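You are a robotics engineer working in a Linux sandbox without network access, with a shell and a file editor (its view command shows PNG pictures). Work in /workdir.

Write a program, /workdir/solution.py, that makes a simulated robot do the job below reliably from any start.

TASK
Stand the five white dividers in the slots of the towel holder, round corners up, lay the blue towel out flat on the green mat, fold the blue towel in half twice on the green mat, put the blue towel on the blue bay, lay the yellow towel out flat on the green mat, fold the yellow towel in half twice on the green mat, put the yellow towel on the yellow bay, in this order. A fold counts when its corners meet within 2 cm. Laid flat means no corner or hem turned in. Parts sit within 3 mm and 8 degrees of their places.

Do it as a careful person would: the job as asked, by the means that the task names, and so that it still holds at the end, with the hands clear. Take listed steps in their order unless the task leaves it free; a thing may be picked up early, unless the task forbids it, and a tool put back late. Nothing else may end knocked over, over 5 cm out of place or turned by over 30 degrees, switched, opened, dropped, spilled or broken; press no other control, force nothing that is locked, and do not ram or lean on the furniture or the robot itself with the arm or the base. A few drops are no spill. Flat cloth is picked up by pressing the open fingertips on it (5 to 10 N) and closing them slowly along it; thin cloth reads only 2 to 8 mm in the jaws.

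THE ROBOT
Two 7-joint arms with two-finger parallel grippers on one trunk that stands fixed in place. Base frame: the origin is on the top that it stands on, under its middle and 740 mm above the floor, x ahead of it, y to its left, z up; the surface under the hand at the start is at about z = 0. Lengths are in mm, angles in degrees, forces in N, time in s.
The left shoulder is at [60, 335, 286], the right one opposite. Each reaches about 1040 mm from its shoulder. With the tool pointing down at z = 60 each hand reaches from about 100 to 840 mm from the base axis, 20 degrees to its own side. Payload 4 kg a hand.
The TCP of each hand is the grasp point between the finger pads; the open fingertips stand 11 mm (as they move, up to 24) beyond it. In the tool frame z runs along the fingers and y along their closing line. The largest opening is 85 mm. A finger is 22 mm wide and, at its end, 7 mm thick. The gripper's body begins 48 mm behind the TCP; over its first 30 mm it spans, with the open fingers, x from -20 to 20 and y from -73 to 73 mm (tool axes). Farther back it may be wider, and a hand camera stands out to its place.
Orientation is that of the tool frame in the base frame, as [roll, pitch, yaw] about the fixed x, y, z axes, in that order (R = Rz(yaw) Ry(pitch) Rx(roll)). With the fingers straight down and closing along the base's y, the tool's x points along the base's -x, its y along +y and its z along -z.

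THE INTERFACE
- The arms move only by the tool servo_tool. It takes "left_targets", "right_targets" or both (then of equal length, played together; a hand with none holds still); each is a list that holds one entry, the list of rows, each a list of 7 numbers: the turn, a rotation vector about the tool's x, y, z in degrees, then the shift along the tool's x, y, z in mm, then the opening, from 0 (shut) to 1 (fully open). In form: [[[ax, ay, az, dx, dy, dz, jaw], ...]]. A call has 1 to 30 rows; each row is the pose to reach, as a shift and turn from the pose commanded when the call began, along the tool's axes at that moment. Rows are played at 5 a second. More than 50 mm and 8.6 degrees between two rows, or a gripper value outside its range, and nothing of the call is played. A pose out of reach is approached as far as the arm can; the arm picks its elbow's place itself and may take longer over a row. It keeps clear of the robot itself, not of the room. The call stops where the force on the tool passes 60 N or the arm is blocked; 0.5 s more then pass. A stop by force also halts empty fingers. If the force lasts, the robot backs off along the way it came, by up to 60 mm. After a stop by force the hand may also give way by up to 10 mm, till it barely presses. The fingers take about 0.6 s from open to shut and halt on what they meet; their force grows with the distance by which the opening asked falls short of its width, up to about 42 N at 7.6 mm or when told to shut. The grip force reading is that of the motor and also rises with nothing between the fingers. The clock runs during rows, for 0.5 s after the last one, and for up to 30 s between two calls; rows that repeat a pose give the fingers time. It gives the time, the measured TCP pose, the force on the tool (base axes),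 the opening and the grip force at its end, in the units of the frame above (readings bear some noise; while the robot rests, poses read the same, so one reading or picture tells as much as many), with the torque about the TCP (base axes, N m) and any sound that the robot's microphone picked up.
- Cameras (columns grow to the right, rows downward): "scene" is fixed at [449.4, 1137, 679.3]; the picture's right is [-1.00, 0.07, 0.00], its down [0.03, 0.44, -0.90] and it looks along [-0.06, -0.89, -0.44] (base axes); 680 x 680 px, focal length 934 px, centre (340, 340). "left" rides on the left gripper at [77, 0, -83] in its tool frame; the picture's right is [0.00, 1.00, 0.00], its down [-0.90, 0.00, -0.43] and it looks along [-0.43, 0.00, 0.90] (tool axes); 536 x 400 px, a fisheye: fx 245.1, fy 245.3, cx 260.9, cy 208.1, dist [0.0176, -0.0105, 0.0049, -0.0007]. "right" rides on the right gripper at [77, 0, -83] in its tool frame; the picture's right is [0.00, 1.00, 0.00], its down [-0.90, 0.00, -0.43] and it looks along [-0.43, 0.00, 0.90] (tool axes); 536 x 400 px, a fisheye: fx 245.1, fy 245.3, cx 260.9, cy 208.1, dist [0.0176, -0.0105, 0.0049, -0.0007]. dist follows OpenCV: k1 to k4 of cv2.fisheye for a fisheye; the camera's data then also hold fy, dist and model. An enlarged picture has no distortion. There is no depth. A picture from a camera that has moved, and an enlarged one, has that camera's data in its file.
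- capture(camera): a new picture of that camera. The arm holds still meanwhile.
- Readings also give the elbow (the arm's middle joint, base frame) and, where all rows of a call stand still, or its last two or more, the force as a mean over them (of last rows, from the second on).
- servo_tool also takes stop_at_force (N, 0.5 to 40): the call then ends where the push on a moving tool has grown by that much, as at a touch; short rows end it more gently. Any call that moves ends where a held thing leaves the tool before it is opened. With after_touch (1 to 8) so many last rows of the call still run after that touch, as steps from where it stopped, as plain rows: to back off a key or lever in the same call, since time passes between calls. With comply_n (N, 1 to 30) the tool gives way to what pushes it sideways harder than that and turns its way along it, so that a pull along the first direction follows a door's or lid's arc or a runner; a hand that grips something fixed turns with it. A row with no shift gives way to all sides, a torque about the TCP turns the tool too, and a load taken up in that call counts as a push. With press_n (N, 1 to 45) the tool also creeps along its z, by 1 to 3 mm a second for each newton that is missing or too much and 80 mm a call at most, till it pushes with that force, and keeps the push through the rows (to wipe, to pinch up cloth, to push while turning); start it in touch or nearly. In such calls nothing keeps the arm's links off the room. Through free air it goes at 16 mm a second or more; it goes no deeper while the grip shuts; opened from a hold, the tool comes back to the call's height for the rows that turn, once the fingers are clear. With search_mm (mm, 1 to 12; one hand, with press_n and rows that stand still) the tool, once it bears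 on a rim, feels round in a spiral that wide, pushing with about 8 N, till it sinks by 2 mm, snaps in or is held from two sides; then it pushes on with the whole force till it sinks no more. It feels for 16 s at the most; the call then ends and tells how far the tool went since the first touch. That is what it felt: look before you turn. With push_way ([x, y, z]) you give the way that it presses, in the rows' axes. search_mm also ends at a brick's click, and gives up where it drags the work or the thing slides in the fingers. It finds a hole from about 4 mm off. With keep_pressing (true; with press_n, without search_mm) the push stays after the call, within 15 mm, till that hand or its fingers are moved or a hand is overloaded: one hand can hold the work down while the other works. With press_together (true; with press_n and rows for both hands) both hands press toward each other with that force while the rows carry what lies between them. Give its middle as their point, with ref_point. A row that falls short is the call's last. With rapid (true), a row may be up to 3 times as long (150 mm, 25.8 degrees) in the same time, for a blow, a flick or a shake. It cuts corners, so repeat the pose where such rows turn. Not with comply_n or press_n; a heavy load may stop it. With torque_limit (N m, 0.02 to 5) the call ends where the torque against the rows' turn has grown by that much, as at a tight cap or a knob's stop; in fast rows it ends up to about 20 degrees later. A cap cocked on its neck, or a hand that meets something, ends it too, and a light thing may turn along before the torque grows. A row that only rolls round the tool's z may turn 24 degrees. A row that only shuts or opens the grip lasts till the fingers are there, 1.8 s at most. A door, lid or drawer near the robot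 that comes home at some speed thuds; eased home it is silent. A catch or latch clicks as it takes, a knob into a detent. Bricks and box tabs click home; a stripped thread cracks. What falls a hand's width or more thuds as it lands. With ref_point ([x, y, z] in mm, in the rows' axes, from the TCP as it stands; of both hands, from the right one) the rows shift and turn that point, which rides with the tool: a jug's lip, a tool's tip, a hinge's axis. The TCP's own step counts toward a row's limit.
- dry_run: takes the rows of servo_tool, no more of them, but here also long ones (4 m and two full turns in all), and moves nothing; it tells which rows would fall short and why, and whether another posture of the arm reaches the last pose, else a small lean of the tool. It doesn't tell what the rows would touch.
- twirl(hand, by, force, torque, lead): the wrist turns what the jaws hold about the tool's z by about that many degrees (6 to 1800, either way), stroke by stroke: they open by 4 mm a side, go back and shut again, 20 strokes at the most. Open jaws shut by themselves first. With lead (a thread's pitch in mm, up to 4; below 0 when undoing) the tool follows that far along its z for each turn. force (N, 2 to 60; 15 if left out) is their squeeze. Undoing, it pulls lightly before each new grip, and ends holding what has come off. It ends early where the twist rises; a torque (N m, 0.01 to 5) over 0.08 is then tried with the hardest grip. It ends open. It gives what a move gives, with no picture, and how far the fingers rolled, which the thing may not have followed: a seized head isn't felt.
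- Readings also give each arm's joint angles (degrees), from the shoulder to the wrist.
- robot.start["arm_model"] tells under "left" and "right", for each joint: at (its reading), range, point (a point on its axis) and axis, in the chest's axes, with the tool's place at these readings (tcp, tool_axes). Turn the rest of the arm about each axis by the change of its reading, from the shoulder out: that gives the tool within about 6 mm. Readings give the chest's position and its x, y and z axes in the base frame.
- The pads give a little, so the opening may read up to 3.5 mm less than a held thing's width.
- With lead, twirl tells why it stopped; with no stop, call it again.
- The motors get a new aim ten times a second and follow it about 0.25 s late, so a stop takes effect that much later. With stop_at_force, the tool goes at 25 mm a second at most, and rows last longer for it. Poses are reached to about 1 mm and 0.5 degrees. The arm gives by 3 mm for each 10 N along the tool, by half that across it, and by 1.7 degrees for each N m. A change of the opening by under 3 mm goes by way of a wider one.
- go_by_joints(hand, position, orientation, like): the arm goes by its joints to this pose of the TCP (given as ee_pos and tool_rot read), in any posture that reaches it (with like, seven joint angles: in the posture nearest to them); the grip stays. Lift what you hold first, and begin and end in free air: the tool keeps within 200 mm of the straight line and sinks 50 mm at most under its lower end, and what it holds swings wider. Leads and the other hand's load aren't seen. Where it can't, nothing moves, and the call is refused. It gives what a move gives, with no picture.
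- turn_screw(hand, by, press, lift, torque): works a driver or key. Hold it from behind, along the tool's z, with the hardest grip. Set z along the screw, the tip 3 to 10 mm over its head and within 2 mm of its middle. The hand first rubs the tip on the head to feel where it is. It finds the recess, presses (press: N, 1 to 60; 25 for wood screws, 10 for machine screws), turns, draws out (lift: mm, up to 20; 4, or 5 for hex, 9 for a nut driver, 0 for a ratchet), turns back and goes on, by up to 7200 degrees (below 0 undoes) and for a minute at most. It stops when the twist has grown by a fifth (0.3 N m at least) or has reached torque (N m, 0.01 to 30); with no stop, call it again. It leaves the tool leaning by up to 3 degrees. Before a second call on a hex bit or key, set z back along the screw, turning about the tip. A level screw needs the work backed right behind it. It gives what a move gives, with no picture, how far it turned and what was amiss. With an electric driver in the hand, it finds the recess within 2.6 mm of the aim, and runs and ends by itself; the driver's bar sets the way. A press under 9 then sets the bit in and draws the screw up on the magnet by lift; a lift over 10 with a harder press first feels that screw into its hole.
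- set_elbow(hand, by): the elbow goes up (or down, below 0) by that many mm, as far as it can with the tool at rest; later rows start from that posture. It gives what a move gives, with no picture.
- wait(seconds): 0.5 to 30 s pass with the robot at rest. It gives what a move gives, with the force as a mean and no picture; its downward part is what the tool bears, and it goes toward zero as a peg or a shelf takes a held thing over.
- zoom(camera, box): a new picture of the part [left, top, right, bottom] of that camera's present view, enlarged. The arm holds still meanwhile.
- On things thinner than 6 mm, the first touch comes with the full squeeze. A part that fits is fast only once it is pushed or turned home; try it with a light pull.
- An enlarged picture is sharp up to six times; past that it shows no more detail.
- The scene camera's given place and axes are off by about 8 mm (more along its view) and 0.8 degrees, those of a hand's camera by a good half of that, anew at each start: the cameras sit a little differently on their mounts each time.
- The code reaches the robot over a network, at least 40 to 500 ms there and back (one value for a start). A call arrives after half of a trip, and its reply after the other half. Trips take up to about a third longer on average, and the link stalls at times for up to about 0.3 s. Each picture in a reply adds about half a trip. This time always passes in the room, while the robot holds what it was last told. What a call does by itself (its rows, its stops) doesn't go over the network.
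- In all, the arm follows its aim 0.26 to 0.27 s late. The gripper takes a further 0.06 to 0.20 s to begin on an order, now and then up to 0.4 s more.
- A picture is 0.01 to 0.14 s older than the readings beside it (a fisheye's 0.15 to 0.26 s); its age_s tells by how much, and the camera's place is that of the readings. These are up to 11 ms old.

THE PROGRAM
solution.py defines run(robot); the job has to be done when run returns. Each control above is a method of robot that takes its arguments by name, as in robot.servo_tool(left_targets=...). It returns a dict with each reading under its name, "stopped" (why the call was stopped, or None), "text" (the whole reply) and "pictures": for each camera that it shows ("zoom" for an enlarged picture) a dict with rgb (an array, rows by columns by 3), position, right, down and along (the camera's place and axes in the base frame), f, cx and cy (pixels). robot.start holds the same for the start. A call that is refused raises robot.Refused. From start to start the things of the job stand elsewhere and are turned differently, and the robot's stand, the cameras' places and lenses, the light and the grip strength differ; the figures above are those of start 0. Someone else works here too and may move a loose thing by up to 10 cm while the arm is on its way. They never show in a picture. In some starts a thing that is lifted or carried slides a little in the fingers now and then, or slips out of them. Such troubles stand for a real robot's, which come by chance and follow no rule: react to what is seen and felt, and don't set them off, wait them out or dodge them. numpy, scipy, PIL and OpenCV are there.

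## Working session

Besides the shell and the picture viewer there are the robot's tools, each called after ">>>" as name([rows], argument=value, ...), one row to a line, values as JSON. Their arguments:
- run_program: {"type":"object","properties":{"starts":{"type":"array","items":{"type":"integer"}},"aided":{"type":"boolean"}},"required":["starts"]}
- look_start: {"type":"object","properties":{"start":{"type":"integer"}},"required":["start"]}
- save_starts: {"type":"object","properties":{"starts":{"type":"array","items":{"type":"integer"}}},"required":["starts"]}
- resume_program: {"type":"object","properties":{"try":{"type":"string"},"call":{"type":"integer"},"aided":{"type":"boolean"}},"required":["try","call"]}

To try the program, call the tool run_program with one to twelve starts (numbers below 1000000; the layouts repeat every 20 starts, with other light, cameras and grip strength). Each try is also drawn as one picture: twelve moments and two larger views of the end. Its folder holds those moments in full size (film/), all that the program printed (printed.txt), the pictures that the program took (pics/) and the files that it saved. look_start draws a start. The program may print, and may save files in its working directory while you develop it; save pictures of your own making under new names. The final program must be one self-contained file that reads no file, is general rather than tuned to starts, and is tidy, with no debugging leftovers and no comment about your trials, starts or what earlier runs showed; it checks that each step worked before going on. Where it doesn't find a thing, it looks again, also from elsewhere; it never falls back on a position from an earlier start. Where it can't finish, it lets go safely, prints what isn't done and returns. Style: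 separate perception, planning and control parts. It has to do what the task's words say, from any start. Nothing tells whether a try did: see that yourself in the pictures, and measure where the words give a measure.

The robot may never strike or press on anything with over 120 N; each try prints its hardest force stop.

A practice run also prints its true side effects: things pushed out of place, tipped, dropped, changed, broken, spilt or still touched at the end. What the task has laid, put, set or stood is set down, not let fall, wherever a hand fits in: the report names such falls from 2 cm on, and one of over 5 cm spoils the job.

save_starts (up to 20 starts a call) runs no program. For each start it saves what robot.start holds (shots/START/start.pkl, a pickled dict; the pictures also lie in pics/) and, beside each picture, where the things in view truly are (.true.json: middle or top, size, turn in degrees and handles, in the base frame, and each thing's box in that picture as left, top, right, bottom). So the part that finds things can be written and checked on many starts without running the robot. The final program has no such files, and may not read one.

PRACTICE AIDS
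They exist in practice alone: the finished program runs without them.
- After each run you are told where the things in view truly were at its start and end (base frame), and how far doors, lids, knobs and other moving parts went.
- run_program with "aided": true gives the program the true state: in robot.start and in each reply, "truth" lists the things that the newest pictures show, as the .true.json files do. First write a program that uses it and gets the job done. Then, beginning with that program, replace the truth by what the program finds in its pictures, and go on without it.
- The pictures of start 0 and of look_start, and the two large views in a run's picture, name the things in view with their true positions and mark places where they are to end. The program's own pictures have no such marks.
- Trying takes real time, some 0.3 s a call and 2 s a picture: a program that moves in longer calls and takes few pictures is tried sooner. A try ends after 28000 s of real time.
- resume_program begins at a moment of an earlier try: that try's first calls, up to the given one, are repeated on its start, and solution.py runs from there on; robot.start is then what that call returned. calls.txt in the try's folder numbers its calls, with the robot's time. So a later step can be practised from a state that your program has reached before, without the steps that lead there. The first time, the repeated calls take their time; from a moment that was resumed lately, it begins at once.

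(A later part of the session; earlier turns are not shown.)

```bash
cd /workdir && wc -l src/*.py && cat src/a_head.py && cat dev/build.py
```

```text
  141 src/a_head.py
  360 src/b_perception.py
  189 src/c_planning.py
  124 src/d_control.py
  404 src/e_job.py
 1218 total
"""Stand five dividers in the towel holder, then spread, fold and put away two towels.

Parts: geometry, perception (pictures to places), planning (places to hand paths), control (paths
to the robot) and the job that ties them together. Lengths are in mm, angles in degrees, forces in N.
"""
from contextlib import suppress
from dataclasses import dataclass
from itertools import permutations

import cv2
import numpy as np
from scipy import ndimage
from scipy.optimize import least_squares
from scipy.signal import find_peaks
from scipy.spatial.transform import Rotation
from scipy.stats import siegelslopes

# The robot.
HANDS = ("left", "right")
SIDE = {"left": 1, "right": -1}
SHOULDER = {hand: np.array([60.0, 335.0 * side, 286.0]) for hand, side in SIDE.items()}
TOOL_DOWN = np.diag([-1.0, 1.0, -1.0])
WRIST_TO_TCP = 310.0
WRIST_NEAREST = 250.0
WRIST_RANGE = 166.0
OPEN = 85.0
FINGER_THICKNESS = 7.0
TRAVEL_Z = 190.0

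# The sizes of the things.
DIVIDER_LENGTH, DIVIDER_HEIGHT, DIVIDER_RADIUS = 160.0, 75.0, 16.0
STAND_FLOOR, STAND_PITCH = 6.0, 42.0
HOLDER_FLOOR, HOLDER_RAIL = 12.0, 26.0
TOWEL_SIDE, LAYER = 278.0, 6.0

# The holder in its own frame: x runs from its open front to its back, y from yellow to blue.
BAYS = {"blue": (0.0, 98.0), "yellow": (0.0, -98.0)}
BAY_PAINT = np.array([164.0, 150.0])
BOARD_MIDDLE, BOARD_SIZE = np.array([10.0, 0.0]), np.array([208.0, 412.0])
SLOTS = ((7.0, -196.0, 0.0), (103.0, -98.0, 90.0), (7.0, 0.0, 0.0),
         (103.0, 98.0, 90.0), (7.0, 196.0, 0.0))


class Setback(Exception):
    """A step did not work out; the caller may try again."""


# ---------------------------------------------------------------------------------------------
# Geometry
# ---------------------------------------------------------------------------------------------

def length(vector):
    return np.linalg.norm(vector, axis=-1)


def unit(vector):
    return vector / (length(vector)[..., None] + 1e-9)


def way(angle):
    return np.array([np.cos(np.radians(angle)), np.sin(np.radians(angle))])


def heading(vector):
    return np.degrees(np.arctan2(vector[1], vector[0]))


def nearest_angle(angle, to, period=360.0):
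    return to + (angle - to + period / 2) % period - period / 2


def box_distance(points, size):
    """Signed distance of points from the rim of a box about the origin, negative inside."""
    return (np.abs(points) - np.asarray(size) / 2).max(axis=-1)


@dataclass
class Frame:
    """A place on the table and the heading of its x axis."""
    origin: np.ndarray
    angle: float = 0.0

    @property
    def axes(self):
        return np.array([way(self.angle), way(self.angle + 90)])

    def world(self, points):
        return self.origin + np.asarray(points, float) @ self.axes

    def local(self, points):
        return (np.asarray(points, float) - self.origin) @ self.axes.T

    def child(self, x, y, angle=0.0):
        return Frame(self.world([x, y]), self.angle + angle)


def off_board(places, holder):
    """How far places lie outside the holder's board."""
    return box_distance(holder.local(places) - BOARD_MIDDLE, BOARD_SIZE)


# A hand's pose is an array that can be interpolated: the TCP, the yaw about the vertical (not
# wrapped, as the wrist has end stops), the lean of the fingers as a level vector, the opening.
XY, XYZ, Z, YAW, LEAN, JAW = slice(0, 2), slice(0, 3), 2, 3, slice(4, 6), 6


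def pose(xy, z, yaw, jaw, lean=(0.0, 0.0)):
    return np.array([*xy, z, yaw, *lean, jaw], float)


def altered(q, shift=(0.0, 0.0), rise=0.0, jaw=None):
    return pose(q[XY] + shift, q[Z] + rise, q[YAW], q[JAW] if jaw is None else jaw, q[LEAN])


def swing(lean):
    return Rotation.from_rotvec([lean[1], -lean[0], 0.0], degrees=True).as_matrix()


def tool_axes(q):
    return swing(q[LEAN]) @ Rotation.from_euler("z", q[YAW], degrees=True).as_matrix() @ TOOL_DOWN


def pose_from_axes(tcp, axes, yaw_near, jaw):
    fingers = axes[:, 2]
    lean = np.degrees(np.arctan2(length(fingers[:2]), -fingers[2])) * way(heading(fingers))
    yaw = heading((swing(lean).T @ axes @ TOOL_DOWN)[:, 0])
    return pose(tcp[:2], tcp[2], nearest_angle(yaw, yaw_near), jaw, lean)


def pose_with(tool_point, xy, z, yaw, jaw, lean=(0.0, 0.0)):
    """The pose that brings a point given in the tool's frame to a place."""
    q = pose(xy, z, yaw, jaw, lean)
    q[XYZ] -= tool_axes(q) @ tool_point
    return q


def tip_reach(jaw):
    """How far the fingertips stand beyond the TCP; they swing on links of 57 mm."""
    return np.sqrt(57.0 ** 2 - (jaw / 2 - 6.0) ** 2) - 32.8


"""build.py final | build.py '<variants dict>' [extra file]"""
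import sys, glob, pickle
src = "".join(open(f).read() for f in sorted(glob.glob('/workdir/src/[a-e]_*.py')))
if sys.argv[1] != 'final':
    S = {}
    for i in range(20):
        s = pickle.load(open(f'/workdir/shots/{i}/start.pkl', 'rb')); S[i] = list(s['left_ee_pos']) + list(s['right_ee_pos'])
    src += open('/workdir/dev/harness.py').read() + f"\n_STARTS = {S!r}\n_VARIANTS = {sys.argv[1]}\n"
    for f in sys.argv[2:]: src += open(f).read()
compile(src, 'solution.py', 'exec')
open('/workdir/solution.py', 'w').write(src)
```

```bash
cd /workdir && cat src/b_perception.py
```

```text
# ---------------------------------------------------------------------------------------------
# Perception
# ---------------------------------------------------------------------------------------------

@dataclass
class Mount:
    """A hand camera's place and axes (right, down, along as columns) in its tool's frame."""
    place: np.ndarray
    axes: np.ndarray

    def corrected(self, error):
        turn = Rotation.from_rotvec(error[3:6], degrees=True).as_matrix()
        return Mount(self.place + error[:3], self.axes @ turn)


@dataclass
class Plan:
    """A picture redrawn to scale on a level plane; rows run along the frame's y."""
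    rgb: np.ndarray
    seen: np.ndarray
    frame: Frame
    xs: np.ndarray
    ys: np.ndarray

    def world(self, pixels):
        step = self.xs[1] - self.xs[0]
        return self.frame.world(np.asarray(pixels) * step + [self.xs[0], self.ys[0]])

    def places(self):
        return self.frame.world(np.dstack(np.meshgrid(self.xs, self.ys)))


class View:
    """An undistorted picture of a hand camera, placed by the pose of its tool."""

    def __init__(self, picture, hand_pose, mount):
        self.rgb = without_cast(picture["rgb"].astype(np.float32))
        self.focal = picture["f"]
        self.centre = np.array([picture["cx"], picture["cy"]])
        self.pose = hand_pose
        self.eye, self.axes = self.camera(mount)
        self.seen = self._beside_gripper()

    def camera(self, mount):
        tool = tool_axes(self.pose)
        return self.pose[XYZ] + tool @ mount.place, tool @ mount.axes

    def pixels(self, points):
        local = (points - self.eye) @ self.axes
        return self.centre + self.focal * local[..., :2] / np.maximum(local[..., 2:], 1.0)

    def on_level(self, pixels, z, mount=None):
        eye, axes = self.camera(mount) if mount else (self.eye, self.axes)
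        rays = np.c_[(pixels - self.centre) / self.focal, np.ones(len(pixels))] @ axes.T
        return eye[:2] + rays[:, :2] * ((z - eye[2]) / rays[:, 2:])

    def plan(self, frame, half, z, step=1.0):
        xs, ys = (np.arange(-reach, reach + step / 2, step) for reach in half)
        places = frame.world(np.dstack(np.meshgrid(xs, ys)))
        where = self.pixels(np.dstack([places, np.full(places.shape[:2], z)])).astype(np.float32)
        seen = cv2.remap(self.seen, where, None, cv2.INTER_NEAREST) > 0
        return Plan(cv2.remap(self.rgb, where, None, cv2.INTER_LINEAR), seen, frame, xs, ys)

    def _beside_gripper(self):
        pad, tip = self.pose[JAW] / 2, tip_reach(self.pose[JAW])
        finger = [(14, pad - 3, tip + 4), (14, pad + 12, tip + 4),
                  (16, pad - 3, tip - 42), (16, pad + 20, tip - 42)]
        links = [(21, pad - 2, tip - 40), (21, pad + 24, tip - 40), (23, 74, -90), (23, 0, -90)]
        palm = [(22, 0, -58), (22, 40, -58), (42, 0, -110), (42, 42, -110)]
        seen = np.zeros(self.rgb.shape[:2], np.uint8)
        seen[2:-2, 2:-2] = 1
        for part in (finger, links, palm):
            for side in (1, -1):
                points = np.array([(x * s, y * side, z) for x, y, z in part for s in (1, -1)])
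                pixels = self.pixels(self.pose[XYZ] + points @ tool_axes(self.pose).T)
                cv2.fillConvexPoly(seen, cv2.convexHull(np.round(pixels).astype(np.int32)), 0)
        return seen


def chroma(rgb):
    """Red and blue against green, as logarithms, which shade leaves as they are."""
    logs = np.log(rgb + 2.0)
    return logs[..., 0] - logs[..., 1], logs[..., 2] - logs[..., 1]


def without_cast(rgb):
    """The picture with its colours scaled so that the table is grey."""
    small = cv2.resize(rgb, (96, 96), interpolation=cv2.INTER_AREA)
    red, blue = chroma(small)
    grey = (np.hypot(red - 0.06, blue + 0.06) < 0.17) & (small[..., 1] > 70)
    if grey.mean() < 0.03:
        return rgb
    return rgb * np.exp([-np.median(red[grey]), 0, -np.median(blue[grey])]).astype(np.float32)


def has_colour(rgb, colour):
    red, blue = chroma(rgb)
    tests = {"green": (red < -0.2) & (blue < 0.0),
             "blue": (blue > 0.13) & (red < -0.12),
             "yellow": (blue < -0.55) & (red > -0.2) & (red < 0.02 - 0.35 * blue),
             "wood": (red > 0.07) & (blue < -0.12) & (blue > -0.5),
             "grey": np.hypot(red, blue) < 0.13}
    return tests[colour] & (rgb.max(axis=-1) > 20)


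def colour_mask(picture, colour):
    return has_colour(cv2.GaussianBlur(picture.rgb, (0, 0), 1.0), colour) & (picture.seen > 0)


def outlines(mask, least_area):
    """The outer contours of a mask's patches in pixels, the largest first."""
    found = cv2.findContours(mask.astype(np.uint8), cv2.RETR_EXTERNAL, cv2.CHAIN_APPROX_NONE)[0]
    found = sorted(found, key=cv2.contourArea, reverse=True)
    return [c[:, 0].astype(np.float32) for c in found if cv2.contourArea(c) >= least_area]


def morphed(mask, operation, size):
    disc = cv2.getStructuringElement(cv2.MORPH_ELLIPSE, (size, size))
    return cv2.morphologyEx(mask.astype(np.uint8), operation, disc) > 0


def bounding_box(points, angle_near=0.0):
    """The frame and the size of the smallest rectangle round the points."""
    middle, _, angle = cv2.minAreaRect(points.astype(np.float32))
    frame = Frame(np.array(middle), nearest_angle(angle, angle_near, 90.0))
    return frame, np.ptp(frame.local(points), axis=0)


def colour_border(view, inside, outside):
    """Where one colour meets another in a view, to a fraction of a pixel."""
    found = [np.zeros((0, 2))]
    steps = np.linspace(-4.0, 4.0, 17)
    for contour in outlines(colour_mask(view, inside), 500):
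        along = unit(np.roll(contour, -4, axis=0) - np.roll(contour, 4, axis=0))
        outward = np.c_[-along[:, 1], along[:, 0]]
        where = (contour[:, None] + outward[:, None] * steps[:, None]).astype(np.float32)
        profile = cv2.remap(view.rgb, where, None, cv2.INTER_LINEAR)
        first, last = profile[:, :2].mean(axis=1), profile[:, -2:].mean(axis=1)
        change = first - last
        share = np.einsum("nkc,nc->nk", profile - last[:, None], change)
        share /= length(change)[:, None] ** 2 + 1e-6
        offset = (share[:, 1:] + share[:, :-1]).mean(axis=1) * 4.0 - 4.0
        clean = has_colour(first, inside) & has_colour(last, outside)
        clean &= cv2.remap(view.seen, where, None, cv2.INTER_NEAREST).all(axis=1)
        found.append((contour + outward * offset[:, None])[clean][::3])
    return np.vstack(found)


def overview(view, z):
    return view.plan(Frame(view.eye[:2]), (460, 460), z, step=2.0)


def find_mat(views):
    """The mat's rough frame and size from the green in these views."""
    points = []
    for view in views:
        plan = overview(view, 0.0)
        points += [plan.world(c) for c in outlines(colour_mask(plan, "green"), 2500)[:1]]
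    return bounding_box(np.vstack(points)) if points else None


def calibrate(views, mount, mat, size):
    """Fit a camera's mount together with the mat's frame and size to the mat's edges."""
    borders = [colour_border(view, "green", "grey") for view in views]
    if sum(len(border) > 60 for border in borders) < 3:
        raise Setback("too little of the mat's edge is in view")

    def misfit(x):
        frame, trial = Frame(x[6:8], x[8]), mount.corrected(x)
        edge = [box_distance(frame.local(view.on_level(border, 0.0, trial)), x[9:])
                for view, border in zip(views, borders)]
        return np.concatenate(edge + [x[:3] / 20, x[3:6] / 3])

    x = np.r_[np.zeros(6), mat.origin, mat.angle, size]
    for scale in (8.0, 2.0, 0.5):
        fit = least_squares(misfit, x, loss="cauchy", f_scale=scale)
        x = fit.x
    if np.median(np.abs(fit.fun)) > 0.8:
        raise Setback("the views of the mat do not agree")
    return mount.corrected(x), Frame(x[6:8], x[8]), x[9:]


def find_holder(view):
    """The holder's frame, from a blue and a yellow patch that lie side by side in wood."""
    plan = overview(view, HOLDER_FLOOR)
    middles = {colour: [bounding_box(plan.world(c))[0].origin
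                        for c in outlines(colour_mask(plan, colour), 2000)] for colour in BAYS}
    for blue in middles["blue"]:
        for yellow in middles["yellow"]:
            if abs(length(blue - yellow) - 2 * BAYS["blue"][1]) < 40:
                holder = fit_holder(view, Frame((blue + yellow) / 2, heading(blue - yellow) - 90))
                if holder:
                    return holder
    return None


def fit_holder(view, guess):
    """The holder's frame fitted to the edges of its painted bays, or None if they do not fit."""
    edges = {colour: view.on_level(colour_border(view, colour, "wood"), HOLDER_FLOOR)
             for colour in BAYS}
    if sum(map(len, edges.values())) < 80:
        return None

    def in_bays(x):
        return np.vstack([Frame(x[:2], x[2]).local(edges[c]) - BAYS[c] for c in BAYS])

    x = np.r_[guess.origin, guess.angle]
    for scale in (10.0, 2.0, 0.5):
        fit = least_squares(lambda x: box_distance(in_bays(x), BAY_PAINT), x,
                            loss="cauchy", f_scale=scale)
        x = fit.x
    fitting = np.abs(fit.fun) < 1.5
    on_sides = (np.abs(in_bays(x)) - BAY_PAINT / 2).argmax(axis=1)[fitting]
    if fitting.mean() < 0.6 or np.bincount(on_sides, minlength=2).min() < 20:
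        return None
    return Frame(x[:2], x[2])


def find_stand(view):
    """The frame of the black divider stand, with x along its slots and away from the robot."""
    plan = overview(view, 2 * STAND_FLOOR)
    smooth = cv2.GaussianBlur(plan.rgb, (0, 0), 1.0)
    bright = smooth.max(axis=2)
    table = np.percentile(bright[colour_mask(plan, "grey")], 70)
    dark = (bright < 0.55 * table) & (np.hypot(*chroma(smooth)) < 0.25) & plan.seen
    dark = morphed(morphed(dark, cv2.MORPH_OPEN, 3), cv2.MORPH_CLOSE, 21)
    for contour in outlines(dark, 4000):
        frame, size = bounding_box(plan.world(contour))
        if size.min() > 120 and size.max() < 235:
            within = box_distance(frame.local(plan.places()), size) < -15
            slope_y, slope_x = np.gradient(bright)
            across = np.degrees(np.angle(((slope_x + 1j * slope_y)[within] ** 2).sum())) / 2
            return Frame(frame.origin, nearest_angle(across + 90, 0.0, 180.0))
    return None


def white_band(profile, ys, table):
    """The two sides of the white band nearest the middle of a colour profile, or None."""
    white = ndimage.gaussian_filter1d(profile[:, 2], 1.0)
    slope = np.gradient(white)
    bands = []
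    for rise in find_peaks(slope, 0.02 * table)[0]:
        for fall in find_peaks(-slope, 0.02 * table)[0]:
            if not 4.0 < ys[fall] - ys[rise] < 20.0 or rise < 8 or fall > len(ys) - 9:
                continue
            inside = white[rise + 4:fall - 3].min()
            contrast = inside - max(white[rise - 8:rise - 3].mean(), white[fall + 4:fall + 9].mean())
            tint = np.hypot(*chroma(profile[rise + 4:fall - 3].mean(axis=0)))
            if inside > 0.62 * table and contrast > 0.1 * table and tint < 0.2:
                bands.append((ys[rise], ys[fall]))
    return min(bands, key=lambda band: abs(sum(band)), default=None)


def find_top_edge(view, guess, z):
    """The frame of an upright divider near a guess, seen edge-on from above its +x end."""
    step = 0.25
    plan = view.plan(guess, (115, 27), z, step)
    white, table = plan.rgb[..., 2], np.median(view.rgb[..., 1])
    bands = {x: white_band(plan.rgb[:, np.abs(plan.xs - x) < 5].mean(axis=1), plan.ys, table)
             for x in range(-15, 60, 10)}
    stations = [x for x, band in bands.items() if band]
    if len(stations) < 6:
        return None
    middles = [np.mean(bands[x]) for x in stations]
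    line = tuple(siegelslopes(middles, stations))
    if np.median(np.abs(np.polyval(line, stations) - middles)) > 0.6:
        return None
    rows = (np.polyval(line, plan.xs) - plan.ys[0]) / step
    along = ndimage.map_coordinates(ndimage.uniform_filter(white, (11, 1)),
                                    [rows, np.arange(len(rows))], order=1, mode="nearest")
    fall = -ndimage.gaussian_filter1d(along, 2.0, order=1)
    fall[(plan.xs < 55) | ~plan.seen[len(plan.ys) // 2]] = 0.0
    edge = guess.child(0.0, line[1], np.degrees(np.arctan(line[0])))
    first = np.flatnonzero(fall >= 0.6 * fall.max())[0]
    end = edge.world([plan.xs[first + fall[first:first + 8].argmax()], 0.0])
    end = view.on_level(view.pixels(np.array([[*end, z]])), z - DIVIDER_RADIUS)[0]
    return edge.child(edge.local(end)[0] - DIVIDER_LENGTH / 2, 0.0)


@dataclass
class Corner:
    """A point of a towel's outline; the less its doubt, the more it looks like a true corner."""
    tip: np.ndarray
    inward: float
    doubt: float


class Cloth:
    """A towel's outline on the table: points 1 mm apart, counter-clockwise."""

    def __init__(self, plan, contour):
        points = plan.world(contour)
        hidden = morphed(~plan.seen, cv2.MORPH_DILATE, 9)
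        hidden[[0, -1]] = hidden[:, [0, -1]] = True
        hidden = hidden[contour[:, 1].astype(int), contour[:, 0].astype(int)]
        self.area = cv2.contourArea(points.astype(np.float32), oriented=True)
        if self.area < 0:
            points, hidden, self.area = points[::-1], hidden[::-1], -self.area
        points = ndimage.gaussian_filter1d(points, 1.2, axis=0, mode="wrap")
        run = np.r_[0.0, np.cumsum(length(np.diff(points, axis=0)))]
        even = np.arange(0.0, run[-1])
        self.points = np.c_[np.interp(even, run, points[:, 0]), np.interp(even, run, points[:, 1])]
        self.hidden = np.interp(even, run, hidden) > 0
        moments = cv2.moments(self.points.astype(np.float32))
        self.middle = np.array([moments["m10"], moments["m01"]]) / moments["m00"]

    def corners(self):
        """The outline's sharp outward points, the most corner-like first."""
        ahead = unit(np.roll(self.points, -12, axis=0) - self.points)
        behind = unit(self.points - np.roll(self.points, 12, axis=0))
        turn = np.degrees(np.angle((ahead @ [1, 1j]) / (behind @ [1, 1j] + 1e-9)))
        peaks = (turn == ndimage.maximum_filter1d(turn, 31, mode="wrap")) & (turn > 35)
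        peaks &= ~ndimage.maximum_filter1d(self.hidden, 61, mode="wrap")
        return sorted(map(self._corner, np.flatnonzero(peaks)), key=lambda c: c.doubt)

    def _corner(self, index):
        tip = self.points[index]
        sides, bends, gaps = [], [], []
        for sense in (1, -1):
            side = self.points.take(index + sense * np.arange(4, 42), axis=0, mode="wrap")
            direction = np.linalg.svd(side - side.mean(axis=0))[2][0]
            direction *= np.sign(direction @ (side[-1] - side[0]))
            normal = np.array([-direction[1], direction[0]])
            sides.append(heading(direction))
            bends.append(np.std(side @ normal))
            gaps.append(abs((tip - side.mean(axis=0)) @ normal))
        angle = (sides[1] - sides[0]) % 360
        doubt = abs(angle - 85) / 15 + max(bends) + max(gaps) / 3
        return Corner(tip, sides[0] + angle / 2, doubt)

    def quad(self, angle):
        """The outline's four outermost points: near right, far right, far left, near left."""
        frame, _ = bounding_box(self.points, angle)
        local = frame.local(self.points)
        return self.points[[(local @ d).argmax() for d in ((-1, -1), (1, -1), (1, 1), (-1, 1))]]

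    def is_neat(self, folds, angle):
        """Whether this is the outline of the towel lying flat, or evenly folded so many times."""
        _, size = bounding_box(self.points, angle)
        quad = self.quad(angle)
        wanted = TOWEL_SIDE / np.array([(1, 1), (2, 1), (2, 2)][folds])
        diagonals = length(quad[:2] - quad[2:]) - length(wanted)
        excess, share = size - wanted, self.area / wanted.prod()
        print("neat", folds, excess, diagonals, share * 100)
        if folds:
            return excess.min() > -10 and excess.max() < 15 and diagonals.min() > -25 and share > 0.88
        return np.abs(excess).max() < 14 and diagonals.min() > -19 and share > 0.955


def find_cloth(view, colour, z, holder=None):
    """The largest patch of a towel's colour in a view, leaving out the holder if one is given."""
    reach = min(400.0, view.eye[2])
    plan = view.plan(Frame(view.eye[:2]), (reach, reach), z)
    mask = colour_mask(plan, colour)
    if holder:
        mask &= off_board(plan.places(), holder) > 0
    found = outlines(morphed(mask, cv2.MORPH_OPEN, 3), 2500)
    return Cloth(plan, found[0]) if found else None
```

```bash
cd /workdir && cat src/c_planning.py src/d_control.py
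```

```text
# ---------------------------------------------------------------------------------------------
# Planning
# ---------------------------------------------------------------------------------------------

DIVIDER_HELD = 72.0      # from the TCP down to the lower edge of a freshly gripped divider
DIVIDER_JAW = 26.0       # fits between the dividers in their stand


@dataclass
class Pinch:
    """How to take up an edge: how deep, and how the fingers lean as they begin and end closing."""
    layers: int
    depth: float
    first_lean: float
    last_lean: float


CORNER_PINCH = Pinch(1, 42.0, 5.0, 5.0)
END_PINCH = Pinch(2, 38.0, 10.0, 10.0)
STACK_PINCH = Pinch(4, 56.0, 15.0, 10.0)
LAY_LEAN = 32.0
CORNER_LAID, END_LAID = 38.0, 32.0
END_BIAS = 0.42
STACK_BIAS = 22.0
ARC = 0.38
BAY_TOUCH, BAY_END, BAY_Z = 62.0, -12.0, 26.0
FOLD_BEYOND = 5.0
RIM_OFF = 90
TRAIL = (*[(-180, 310)] * 5, (-120, 245), (78, 72))


def yaw_for(hand, xy, yaw, wanted, period=180.0):
    """Among the yaws that repeat with this period, the nearest to `wanted` that the wrist allows."""
    middle = heading(xy - SHOULDER[hand][:2]) + 180.0 * SIDE[hand]
    options = nearest_angle(yaw, middle, period) + period * np.array([-1, 0, 1])
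    best = min(options, key=lambda y: (max(abs(y - middle), WRIST_RANGE), abs(y - wanted)))
    return np.clip(best, middle - WRIST_RANGE, middle + WRIST_RANGE)


def within_reach(hand, q):
    """Lean the hand about its fingertips where the wrist would come too near its shoulder."""
    tip = np.array([0.0, 0.0, tip_reach(q[JAW])])
    place = q[XYZ] + tool_axes(q) @ tip
    toward = unit(SHOULDER[hand][:2] - q[XY])
    for _ in range(6):
        wrist = q[XYZ] - WRIST_TO_TCP * tool_axes(q)[:, 2]
        lack = WRIST_NEAREST - length(wrist - SHOULDER[hand])
        if lack < 0.5:
            break
        lean = q[LEAN] + toward * np.degrees(lack / WRIST_TO_TCP)
        q = pose_with(tip, place[:2], place[2], q[YAW], q[JAW], lean)
    return q


def rows_through(start, waypoints, step):
    """Rows that lead the hands together through waypoints, each a dict of hand to pose."""
    rows, here = [], dict(start)
    for waypoint in waypoints:
        there = {**here, **waypoint}
        count = 1
        for hand in there:
            change = there[hand] - here[hand]
            turn = np.hypot(change[YAW], length(change[LEAN]))
            turn += 0.4 * min(abs(change[YAW]), length(change[LEAN]))
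            count = max(count, length(change[XYZ]) / step, turn / 7.6, abs(change[JAW]) / 12.0)
        for share in np.linspace(0.0, 1.0, int(np.ceil(count)) + 1)[1:]:
            rows.append({h: here[h] + (there[h] - here[h]) * share for h in there})
        here = there
    return rows


def together(paths):
    """Waypoints from equally long lists of poses, one list for each hand."""
    return [dict(zip(paths, poses)) for poses in zip(*paths.values())]


def rest_pose(hand):
    return pose(SHOULDER[hand][:2] + [400.0, 50.0 * SIDE[hand]], 270.0, 135.0 * SIDE[hand], OPEN)


def overhead_pose(mount, xy, height, yaw, pitch=13.0, jaw=OPEN):
    """The camera straight above a place, pitched so that the open fingers stay out of the way."""
    return pose_with(mount.place, xy, height, yaw, jaw, pitch * way(yaw + 180))


def calibration_poses(hand, mount, mat):
    """Views of the mat that differ in place, height and yaw."""
    side = SIDE[hand]
    views = ((0, 190, 430, 90, 4), (60, -60, 290, 120, 25), (-40, 20, 440, 180, 10),
             (130, 30, 330, 200, 30), (0, 120, 400, 270, 25), (10, -90, 380, 250, 20))
    return [overhead_pose(mount, mat.origin + [x, y * side], z, yaw * side, pitch)
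            for x, y, z, yaw, pitch in views]


def divider_pose(frame, bottom, jaw, tilt=0.0, shift=0.0):
    """The hand on a divider whose +x bottom corner is at this height, that end tilted down."""
    corner = np.array([DIVIDER_LENGTH / 2, 0.0, DIVIDER_HELD])
    return pose_with(corner, frame.world([DIVIDER_LENGTH / 2 + shift, 0.0]), bottom,
                     frame.angle - 180.0, jaw, -tilt * way(frame.angle))


@dataclass
class Hold:
    """A hand at a point of a towel's edge, its jaws closing along the way into the cloth."""
    edge: np.ndarray
    inward: float
    yaw: float

    def finger_at(self, finger, depth, z, jaw, lean=0.0):
        """The inner (+1) or outer (-1) fingertip this far inside the edge, leaning inward."""
        side = finger * np.sign(way(self.yaw + 90) @ way(self.inward))
        tip = np.array([0.0, side * jaw / 2, tip_reach(jaw)])
        return pose_with(tip, self.edge + depth * way(self.inward), z, self.yaw, jaw,
                         lean * way(self.inward))


def pinch_path(hold, pinch):
    """The inner fingertip rests on the cloth while the outer one closes in from beyond the edge."""
    wide, held = pinch.depth + 10.0, (pinch.layers - 1) * LAYER
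    path = []
    for jaw in np.r_[np.ones(3), np.linspace(1.0, 0.0, 13), np.zeros(2)] * wide:
        gap = max(jaw, held)
        lean = np.interp(gap, (held, wide), (pinch.last_lean, pinch.first_lean))
        z = max(pinch.layers * LAYER, (gap + FINGER_THICKNESS) * np.sin(np.radians(lean)) + 2)
        path.append(altered(hold.finger_at(1, pinch.depth, z, gap, lean), jaw=jaw))
    return path


def laying_path(hold, depth, layers_below):
    """Lay a held edge down leaning, open, and draw the lower finger out from under it."""
    z = layers_below * LAYER + FINGER_THICKNESS * np.sin(np.radians(LAY_LEAN)) + 4.0
    return [hold.finger_at(-1, inside, z + rise, jaw, LAY_LEAN) for inside, rise, jaw in
            ((depth, 3, 0.0), (depth - 3, 0, 30.0), (depth - 6, 0, 30.0), (-10, 3, 30.0))]


def abreast(track, x, z, width, yaws):
    """Both hands, shut, side by side across a track."""
    return {hand: pose(track.world([x, SIDE[hand] * width / 2]), z, yaws[hand], 0.0) for hand in HANDS}


def arc(start, end):
    """The way of an edge that is folded over: low enough not to drag the half that stays."""
    span = length(end[XY] - start[XY])
    shares = (1 - np.cos(np.linspace(0.0, np.pi, 25)[1:])) / 2
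    heights = np.abs(np.sin(np.pi * shares)) ** 0.8
    return [altered(start + (end - start) * share, rise=ARC * span * height)
            for share, height in zip(shares, heights)]


def ends_edge(corner, other_end):
    """+1 or -1 by the side the cloth lies on if an edge can run from a corner to a place, else 0."""
    spread = nearest_angle(corner.inward - heading(other_end - corner.tip), 0.0)
    return int(np.sign(spread)) if corner.doubt < 3.6 and 22 < abs(spread) < 68 else 0


def free_corners(cloth, holder):
    """The corners that a hand can pinch without touching the holder or its dividers."""
    hand = np.array([(x, y) for x in (-55.0, 10.0, 80.0) for y in (-30.0, 30.0)])
    return [corner for corner in cloth.corners()
            if off_board(Frame(corner.tip, corner.inward).world(hand), holder).min() > 0]


def neighbouring_corners(corners, ahead):
    """Two corners of one edge that lie side by side for the hands, or None."""
    pairs = []
    for left, right in permutations(corners, 2):
        edge = left.tip - right.tip
        askew = abs(nearest_angle(heading(edge) - ahead - 90, 0.0))
        if (askew < 72 and -40 < length(edge) - TOWEL_SIDE < 15
                and ends_edge(left, right.tip) * ends_edge(right, left.tip) < 0):
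            pairs.append((left.doubt + right.doubt + askew / 30, {"left": left, "right": right}))
    return min(pairs, key=lambda pair: pair[0])[1] if pairs else None


def rim_beside_tail(cloth, held):
    """A point of the rim well off the diagonal that runs from the held corner to the far one."""
    index = length(cloth.points - held).argmax() + RIM_OFF
    before, here, after = cloth.points.take(index + np.array([-14, 0, 14]), axis=0, mode="wrap")
    return Corner(here, heading(after - before) + 90, np.inf)


def hold_on(hand, corner, wanted_yaw, period=180.0):
    return Hold(corner.tip, corner.inward, yaw_for(hand, corner.tip, corner.inward - 90, wanted_yaw, period))


def inward_at(quad, index):
    return heading(unit(quad[index - 1] - quad[index]) + unit(quad[(index + 1) % 4] - quad[index]))


# ---------------------------------------------------------------------------------------------
# Control
# ---------------------------------------------------------------------------------------------

class Arms:
    """The two arms with their grippers and cameras."""

    def __init__(self, robot):
        self.robot = robot
        self.reading = robot.start
        self.jaw = {hand: min(OPEN, self.opening(hand)) for hand in HANDS}
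        self.lens = {hand: robot.start["pictures"][hand] for hand in HANDS}
        self.mount = {}
        for hand, lens in self.lens.items():
            q = self.pose(hand)
            camera = np.column_stack([lens["right"], lens["down"], lens["along"]])
            self.mount[hand] = Mount(tool_axes(q).T @ (lens["position"] - q[XYZ]),
                                     tool_axes(q).T @ camera)

    def pose(self, hand):
        tcp = np.array(self.reading[f"{hand}_ee_pos"], float)
        axes = Rotation.from_euler("xyz", self.reading[f"{hand}_tool_rot"], degrees=True)
        wrist = self.reading[f"{hand}_joint angles"][6]
        yaw_near = heading(tcp - SHOULDER[hand]) + SIDE[hand] * (180.0 - wrist)
        return pose_from_axes(tcp, axes.as_matrix(), yaw_near, self.jaw[hand])

    def opening(self, hand):
        return self.reading[f"{hand}_opening"]

    def holds(self, hand):
        return self.jaw[hand] == 0 and self.opening(hand) > 0.9

    def move(self, waypoints, step=45.0, **options):
        """Go through the waypoints; True if a stop asked for with stop_at_force ended the move."""
        origin = {hand: self.pose(hand) for hand in HANDS if any(hand in w for w in waypoints)}
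        rows = rows_through(origin, waypoints, step)
        rows = rows_through(origin, [{h: within_reach(h, q) for h, q in row.items()}
                                     for row in rows], 49.0)
        for first in range(0, len(rows), 30):
            batch = rows[first:first + 30]
            targets = {f"{hand}_targets": [[self._row(origin[hand], row[hand]) for row in batch]]
                       for hand in origin}
            self.reading = self.robot.servo_tool(**targets, **options)
            origin = batch[-1]
            self.jaw.update({hand: q[JAW] for hand, q in origin.items()})
            stopped = self.reading["stopped"]
            if stopped and "stop_at_force" in options and "force" in stopped:
                return True
            if stopped:
                raise Setback(stopped)
        slack = 30.0 if "press_n" in options else 15.0
        for hand, goal in origin.items():
            if length(self.pose(hand)[XYZ] - goal[XYZ]) > slack:
                raise Setback(f"the {hand} hand fell short of its goal")
        return False

    def go(self, hand, *poses, **options):
        return self.move([{hand: q} for q in poses], **options)

    def travel(self, goals, height=TRAVEL_Z, **options):
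        """Go to the goals, over whatever stands on the table."""
        paths = {}
        for hand, goal in goals.items():
            here = self.pose(hand)
            twisted = abs(self.reading[f"{hand}_joint angles"][2]) > 30
            if twisted and here[Z] > TRAVEL_Z and not self.holds(hand):
                self._untwist(hand, here)
            paths[hand] = [altered(here, rise=max(0.0, height - here[Z])),
                           altered(goal, rise=max(0.0, height - goal[Z])), goal]
        self.move(together(paths), **options)

    def settle(self, hand, goal):
        """Take out what a long move has left of its error."""
        for _ in range(2):
            if np.abs(self.pose(hand)[XYZ] - goal[XYZ]).max() > 0.7:
                self.go(hand, goal, goal)

    def rest(self, *hands):
        away = [h for h in hands if length(self.pose(h)[XYZ] - rest_pose(h)[XYZ]) > 20]
        try:
            self.travel({hand: rest_pose(hand) for hand in away})
        except Setback:
            for hand in away:
                self._untwist(hand, rest_pose(hand))

    def look(self, hand, spread=35.0):
        """A view of what lies straight below the hand's camera, about `spread` degrees each way."""
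        self.reading = self.robot.wait(seconds=0.5)
        q, lens, mount = self.pose(hand), self.lens[hand], self.mount[hand]
        below = -(tool_axes(q) @ mount.axes)[2]
        off_axis = np.arctan2(length(below[:2]), below[2])
        middle = [lens["cx"], lens["cy"]] + lens["f"] * off_axis * unit(below[:2])
        size = np.array(lens["rgb"].shape[1::-1])
        half = min(lens["f"] * np.radians(spread), size.min() / 2)
        middle = np.clip(middle, half, size - half)
        box = [int(round(edge)) for edge in (*(middle - half), *(middle + half))]
        return View(self.robot.zoom(camera=hand, box=box)["pictures"]["zoom"], q, mount)

    def look_from(self, hand, xy, height, yaw=None, spread=35.0):
        yaw = 135.0 * SIDE[hand] if yaw is None else yaw
        jaw, clear = (0.0, TRAVEL_Z) if self.holds(hand) else (OPEN, 130.0)
        self.travel({hand: overhead_pose(self.mount[hand], xy, height, yaw, jaw=jaw)}, height=clear)
        return self.look(hand, spread)

    def _untwist(self, hand, goal):
        """Go to a pose by the joints, ending with the elbow straight over the arm."""
        joints = self.reading[f"{hand}_joint angles"]
        azimuth = heading(goal[XYZ] - SHOULDER[hand])
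        wrist = 180.0 - SIDE[hand] * (goal[YAW] - azimuth)
        like = [-SIDE[hand] * azimuth, 20.0, 0.0, np.clip(joints[3], 60.0, 120.0), 0.0, 70.0, wrist]
        orientation = Rotation.from_matrix(tool_axes(goal)).as_euler("xyz", degrees=True)
        with suppress(self.robot.Refused):
            self.reading = self.robot.go_by_joints(
                hand=hand, position=goal[XYZ].tolist(), orientation=orientation.tolist(),
                like=[float(angle) for angle in like])

    @staticmethod
    def _row(origin, q):
        back = tool_axes(origin).T
        turn = Rotation.from_matrix(back @ tool_axes(q)).as_rotvec(degrees=True)
        shift = back @ (q[XYZ] - origin[XYZ])
        return [float(v) for v in (*turn, *shift, np.clip(q[JAW] / OPEN, 0.0, 1.0))]
```

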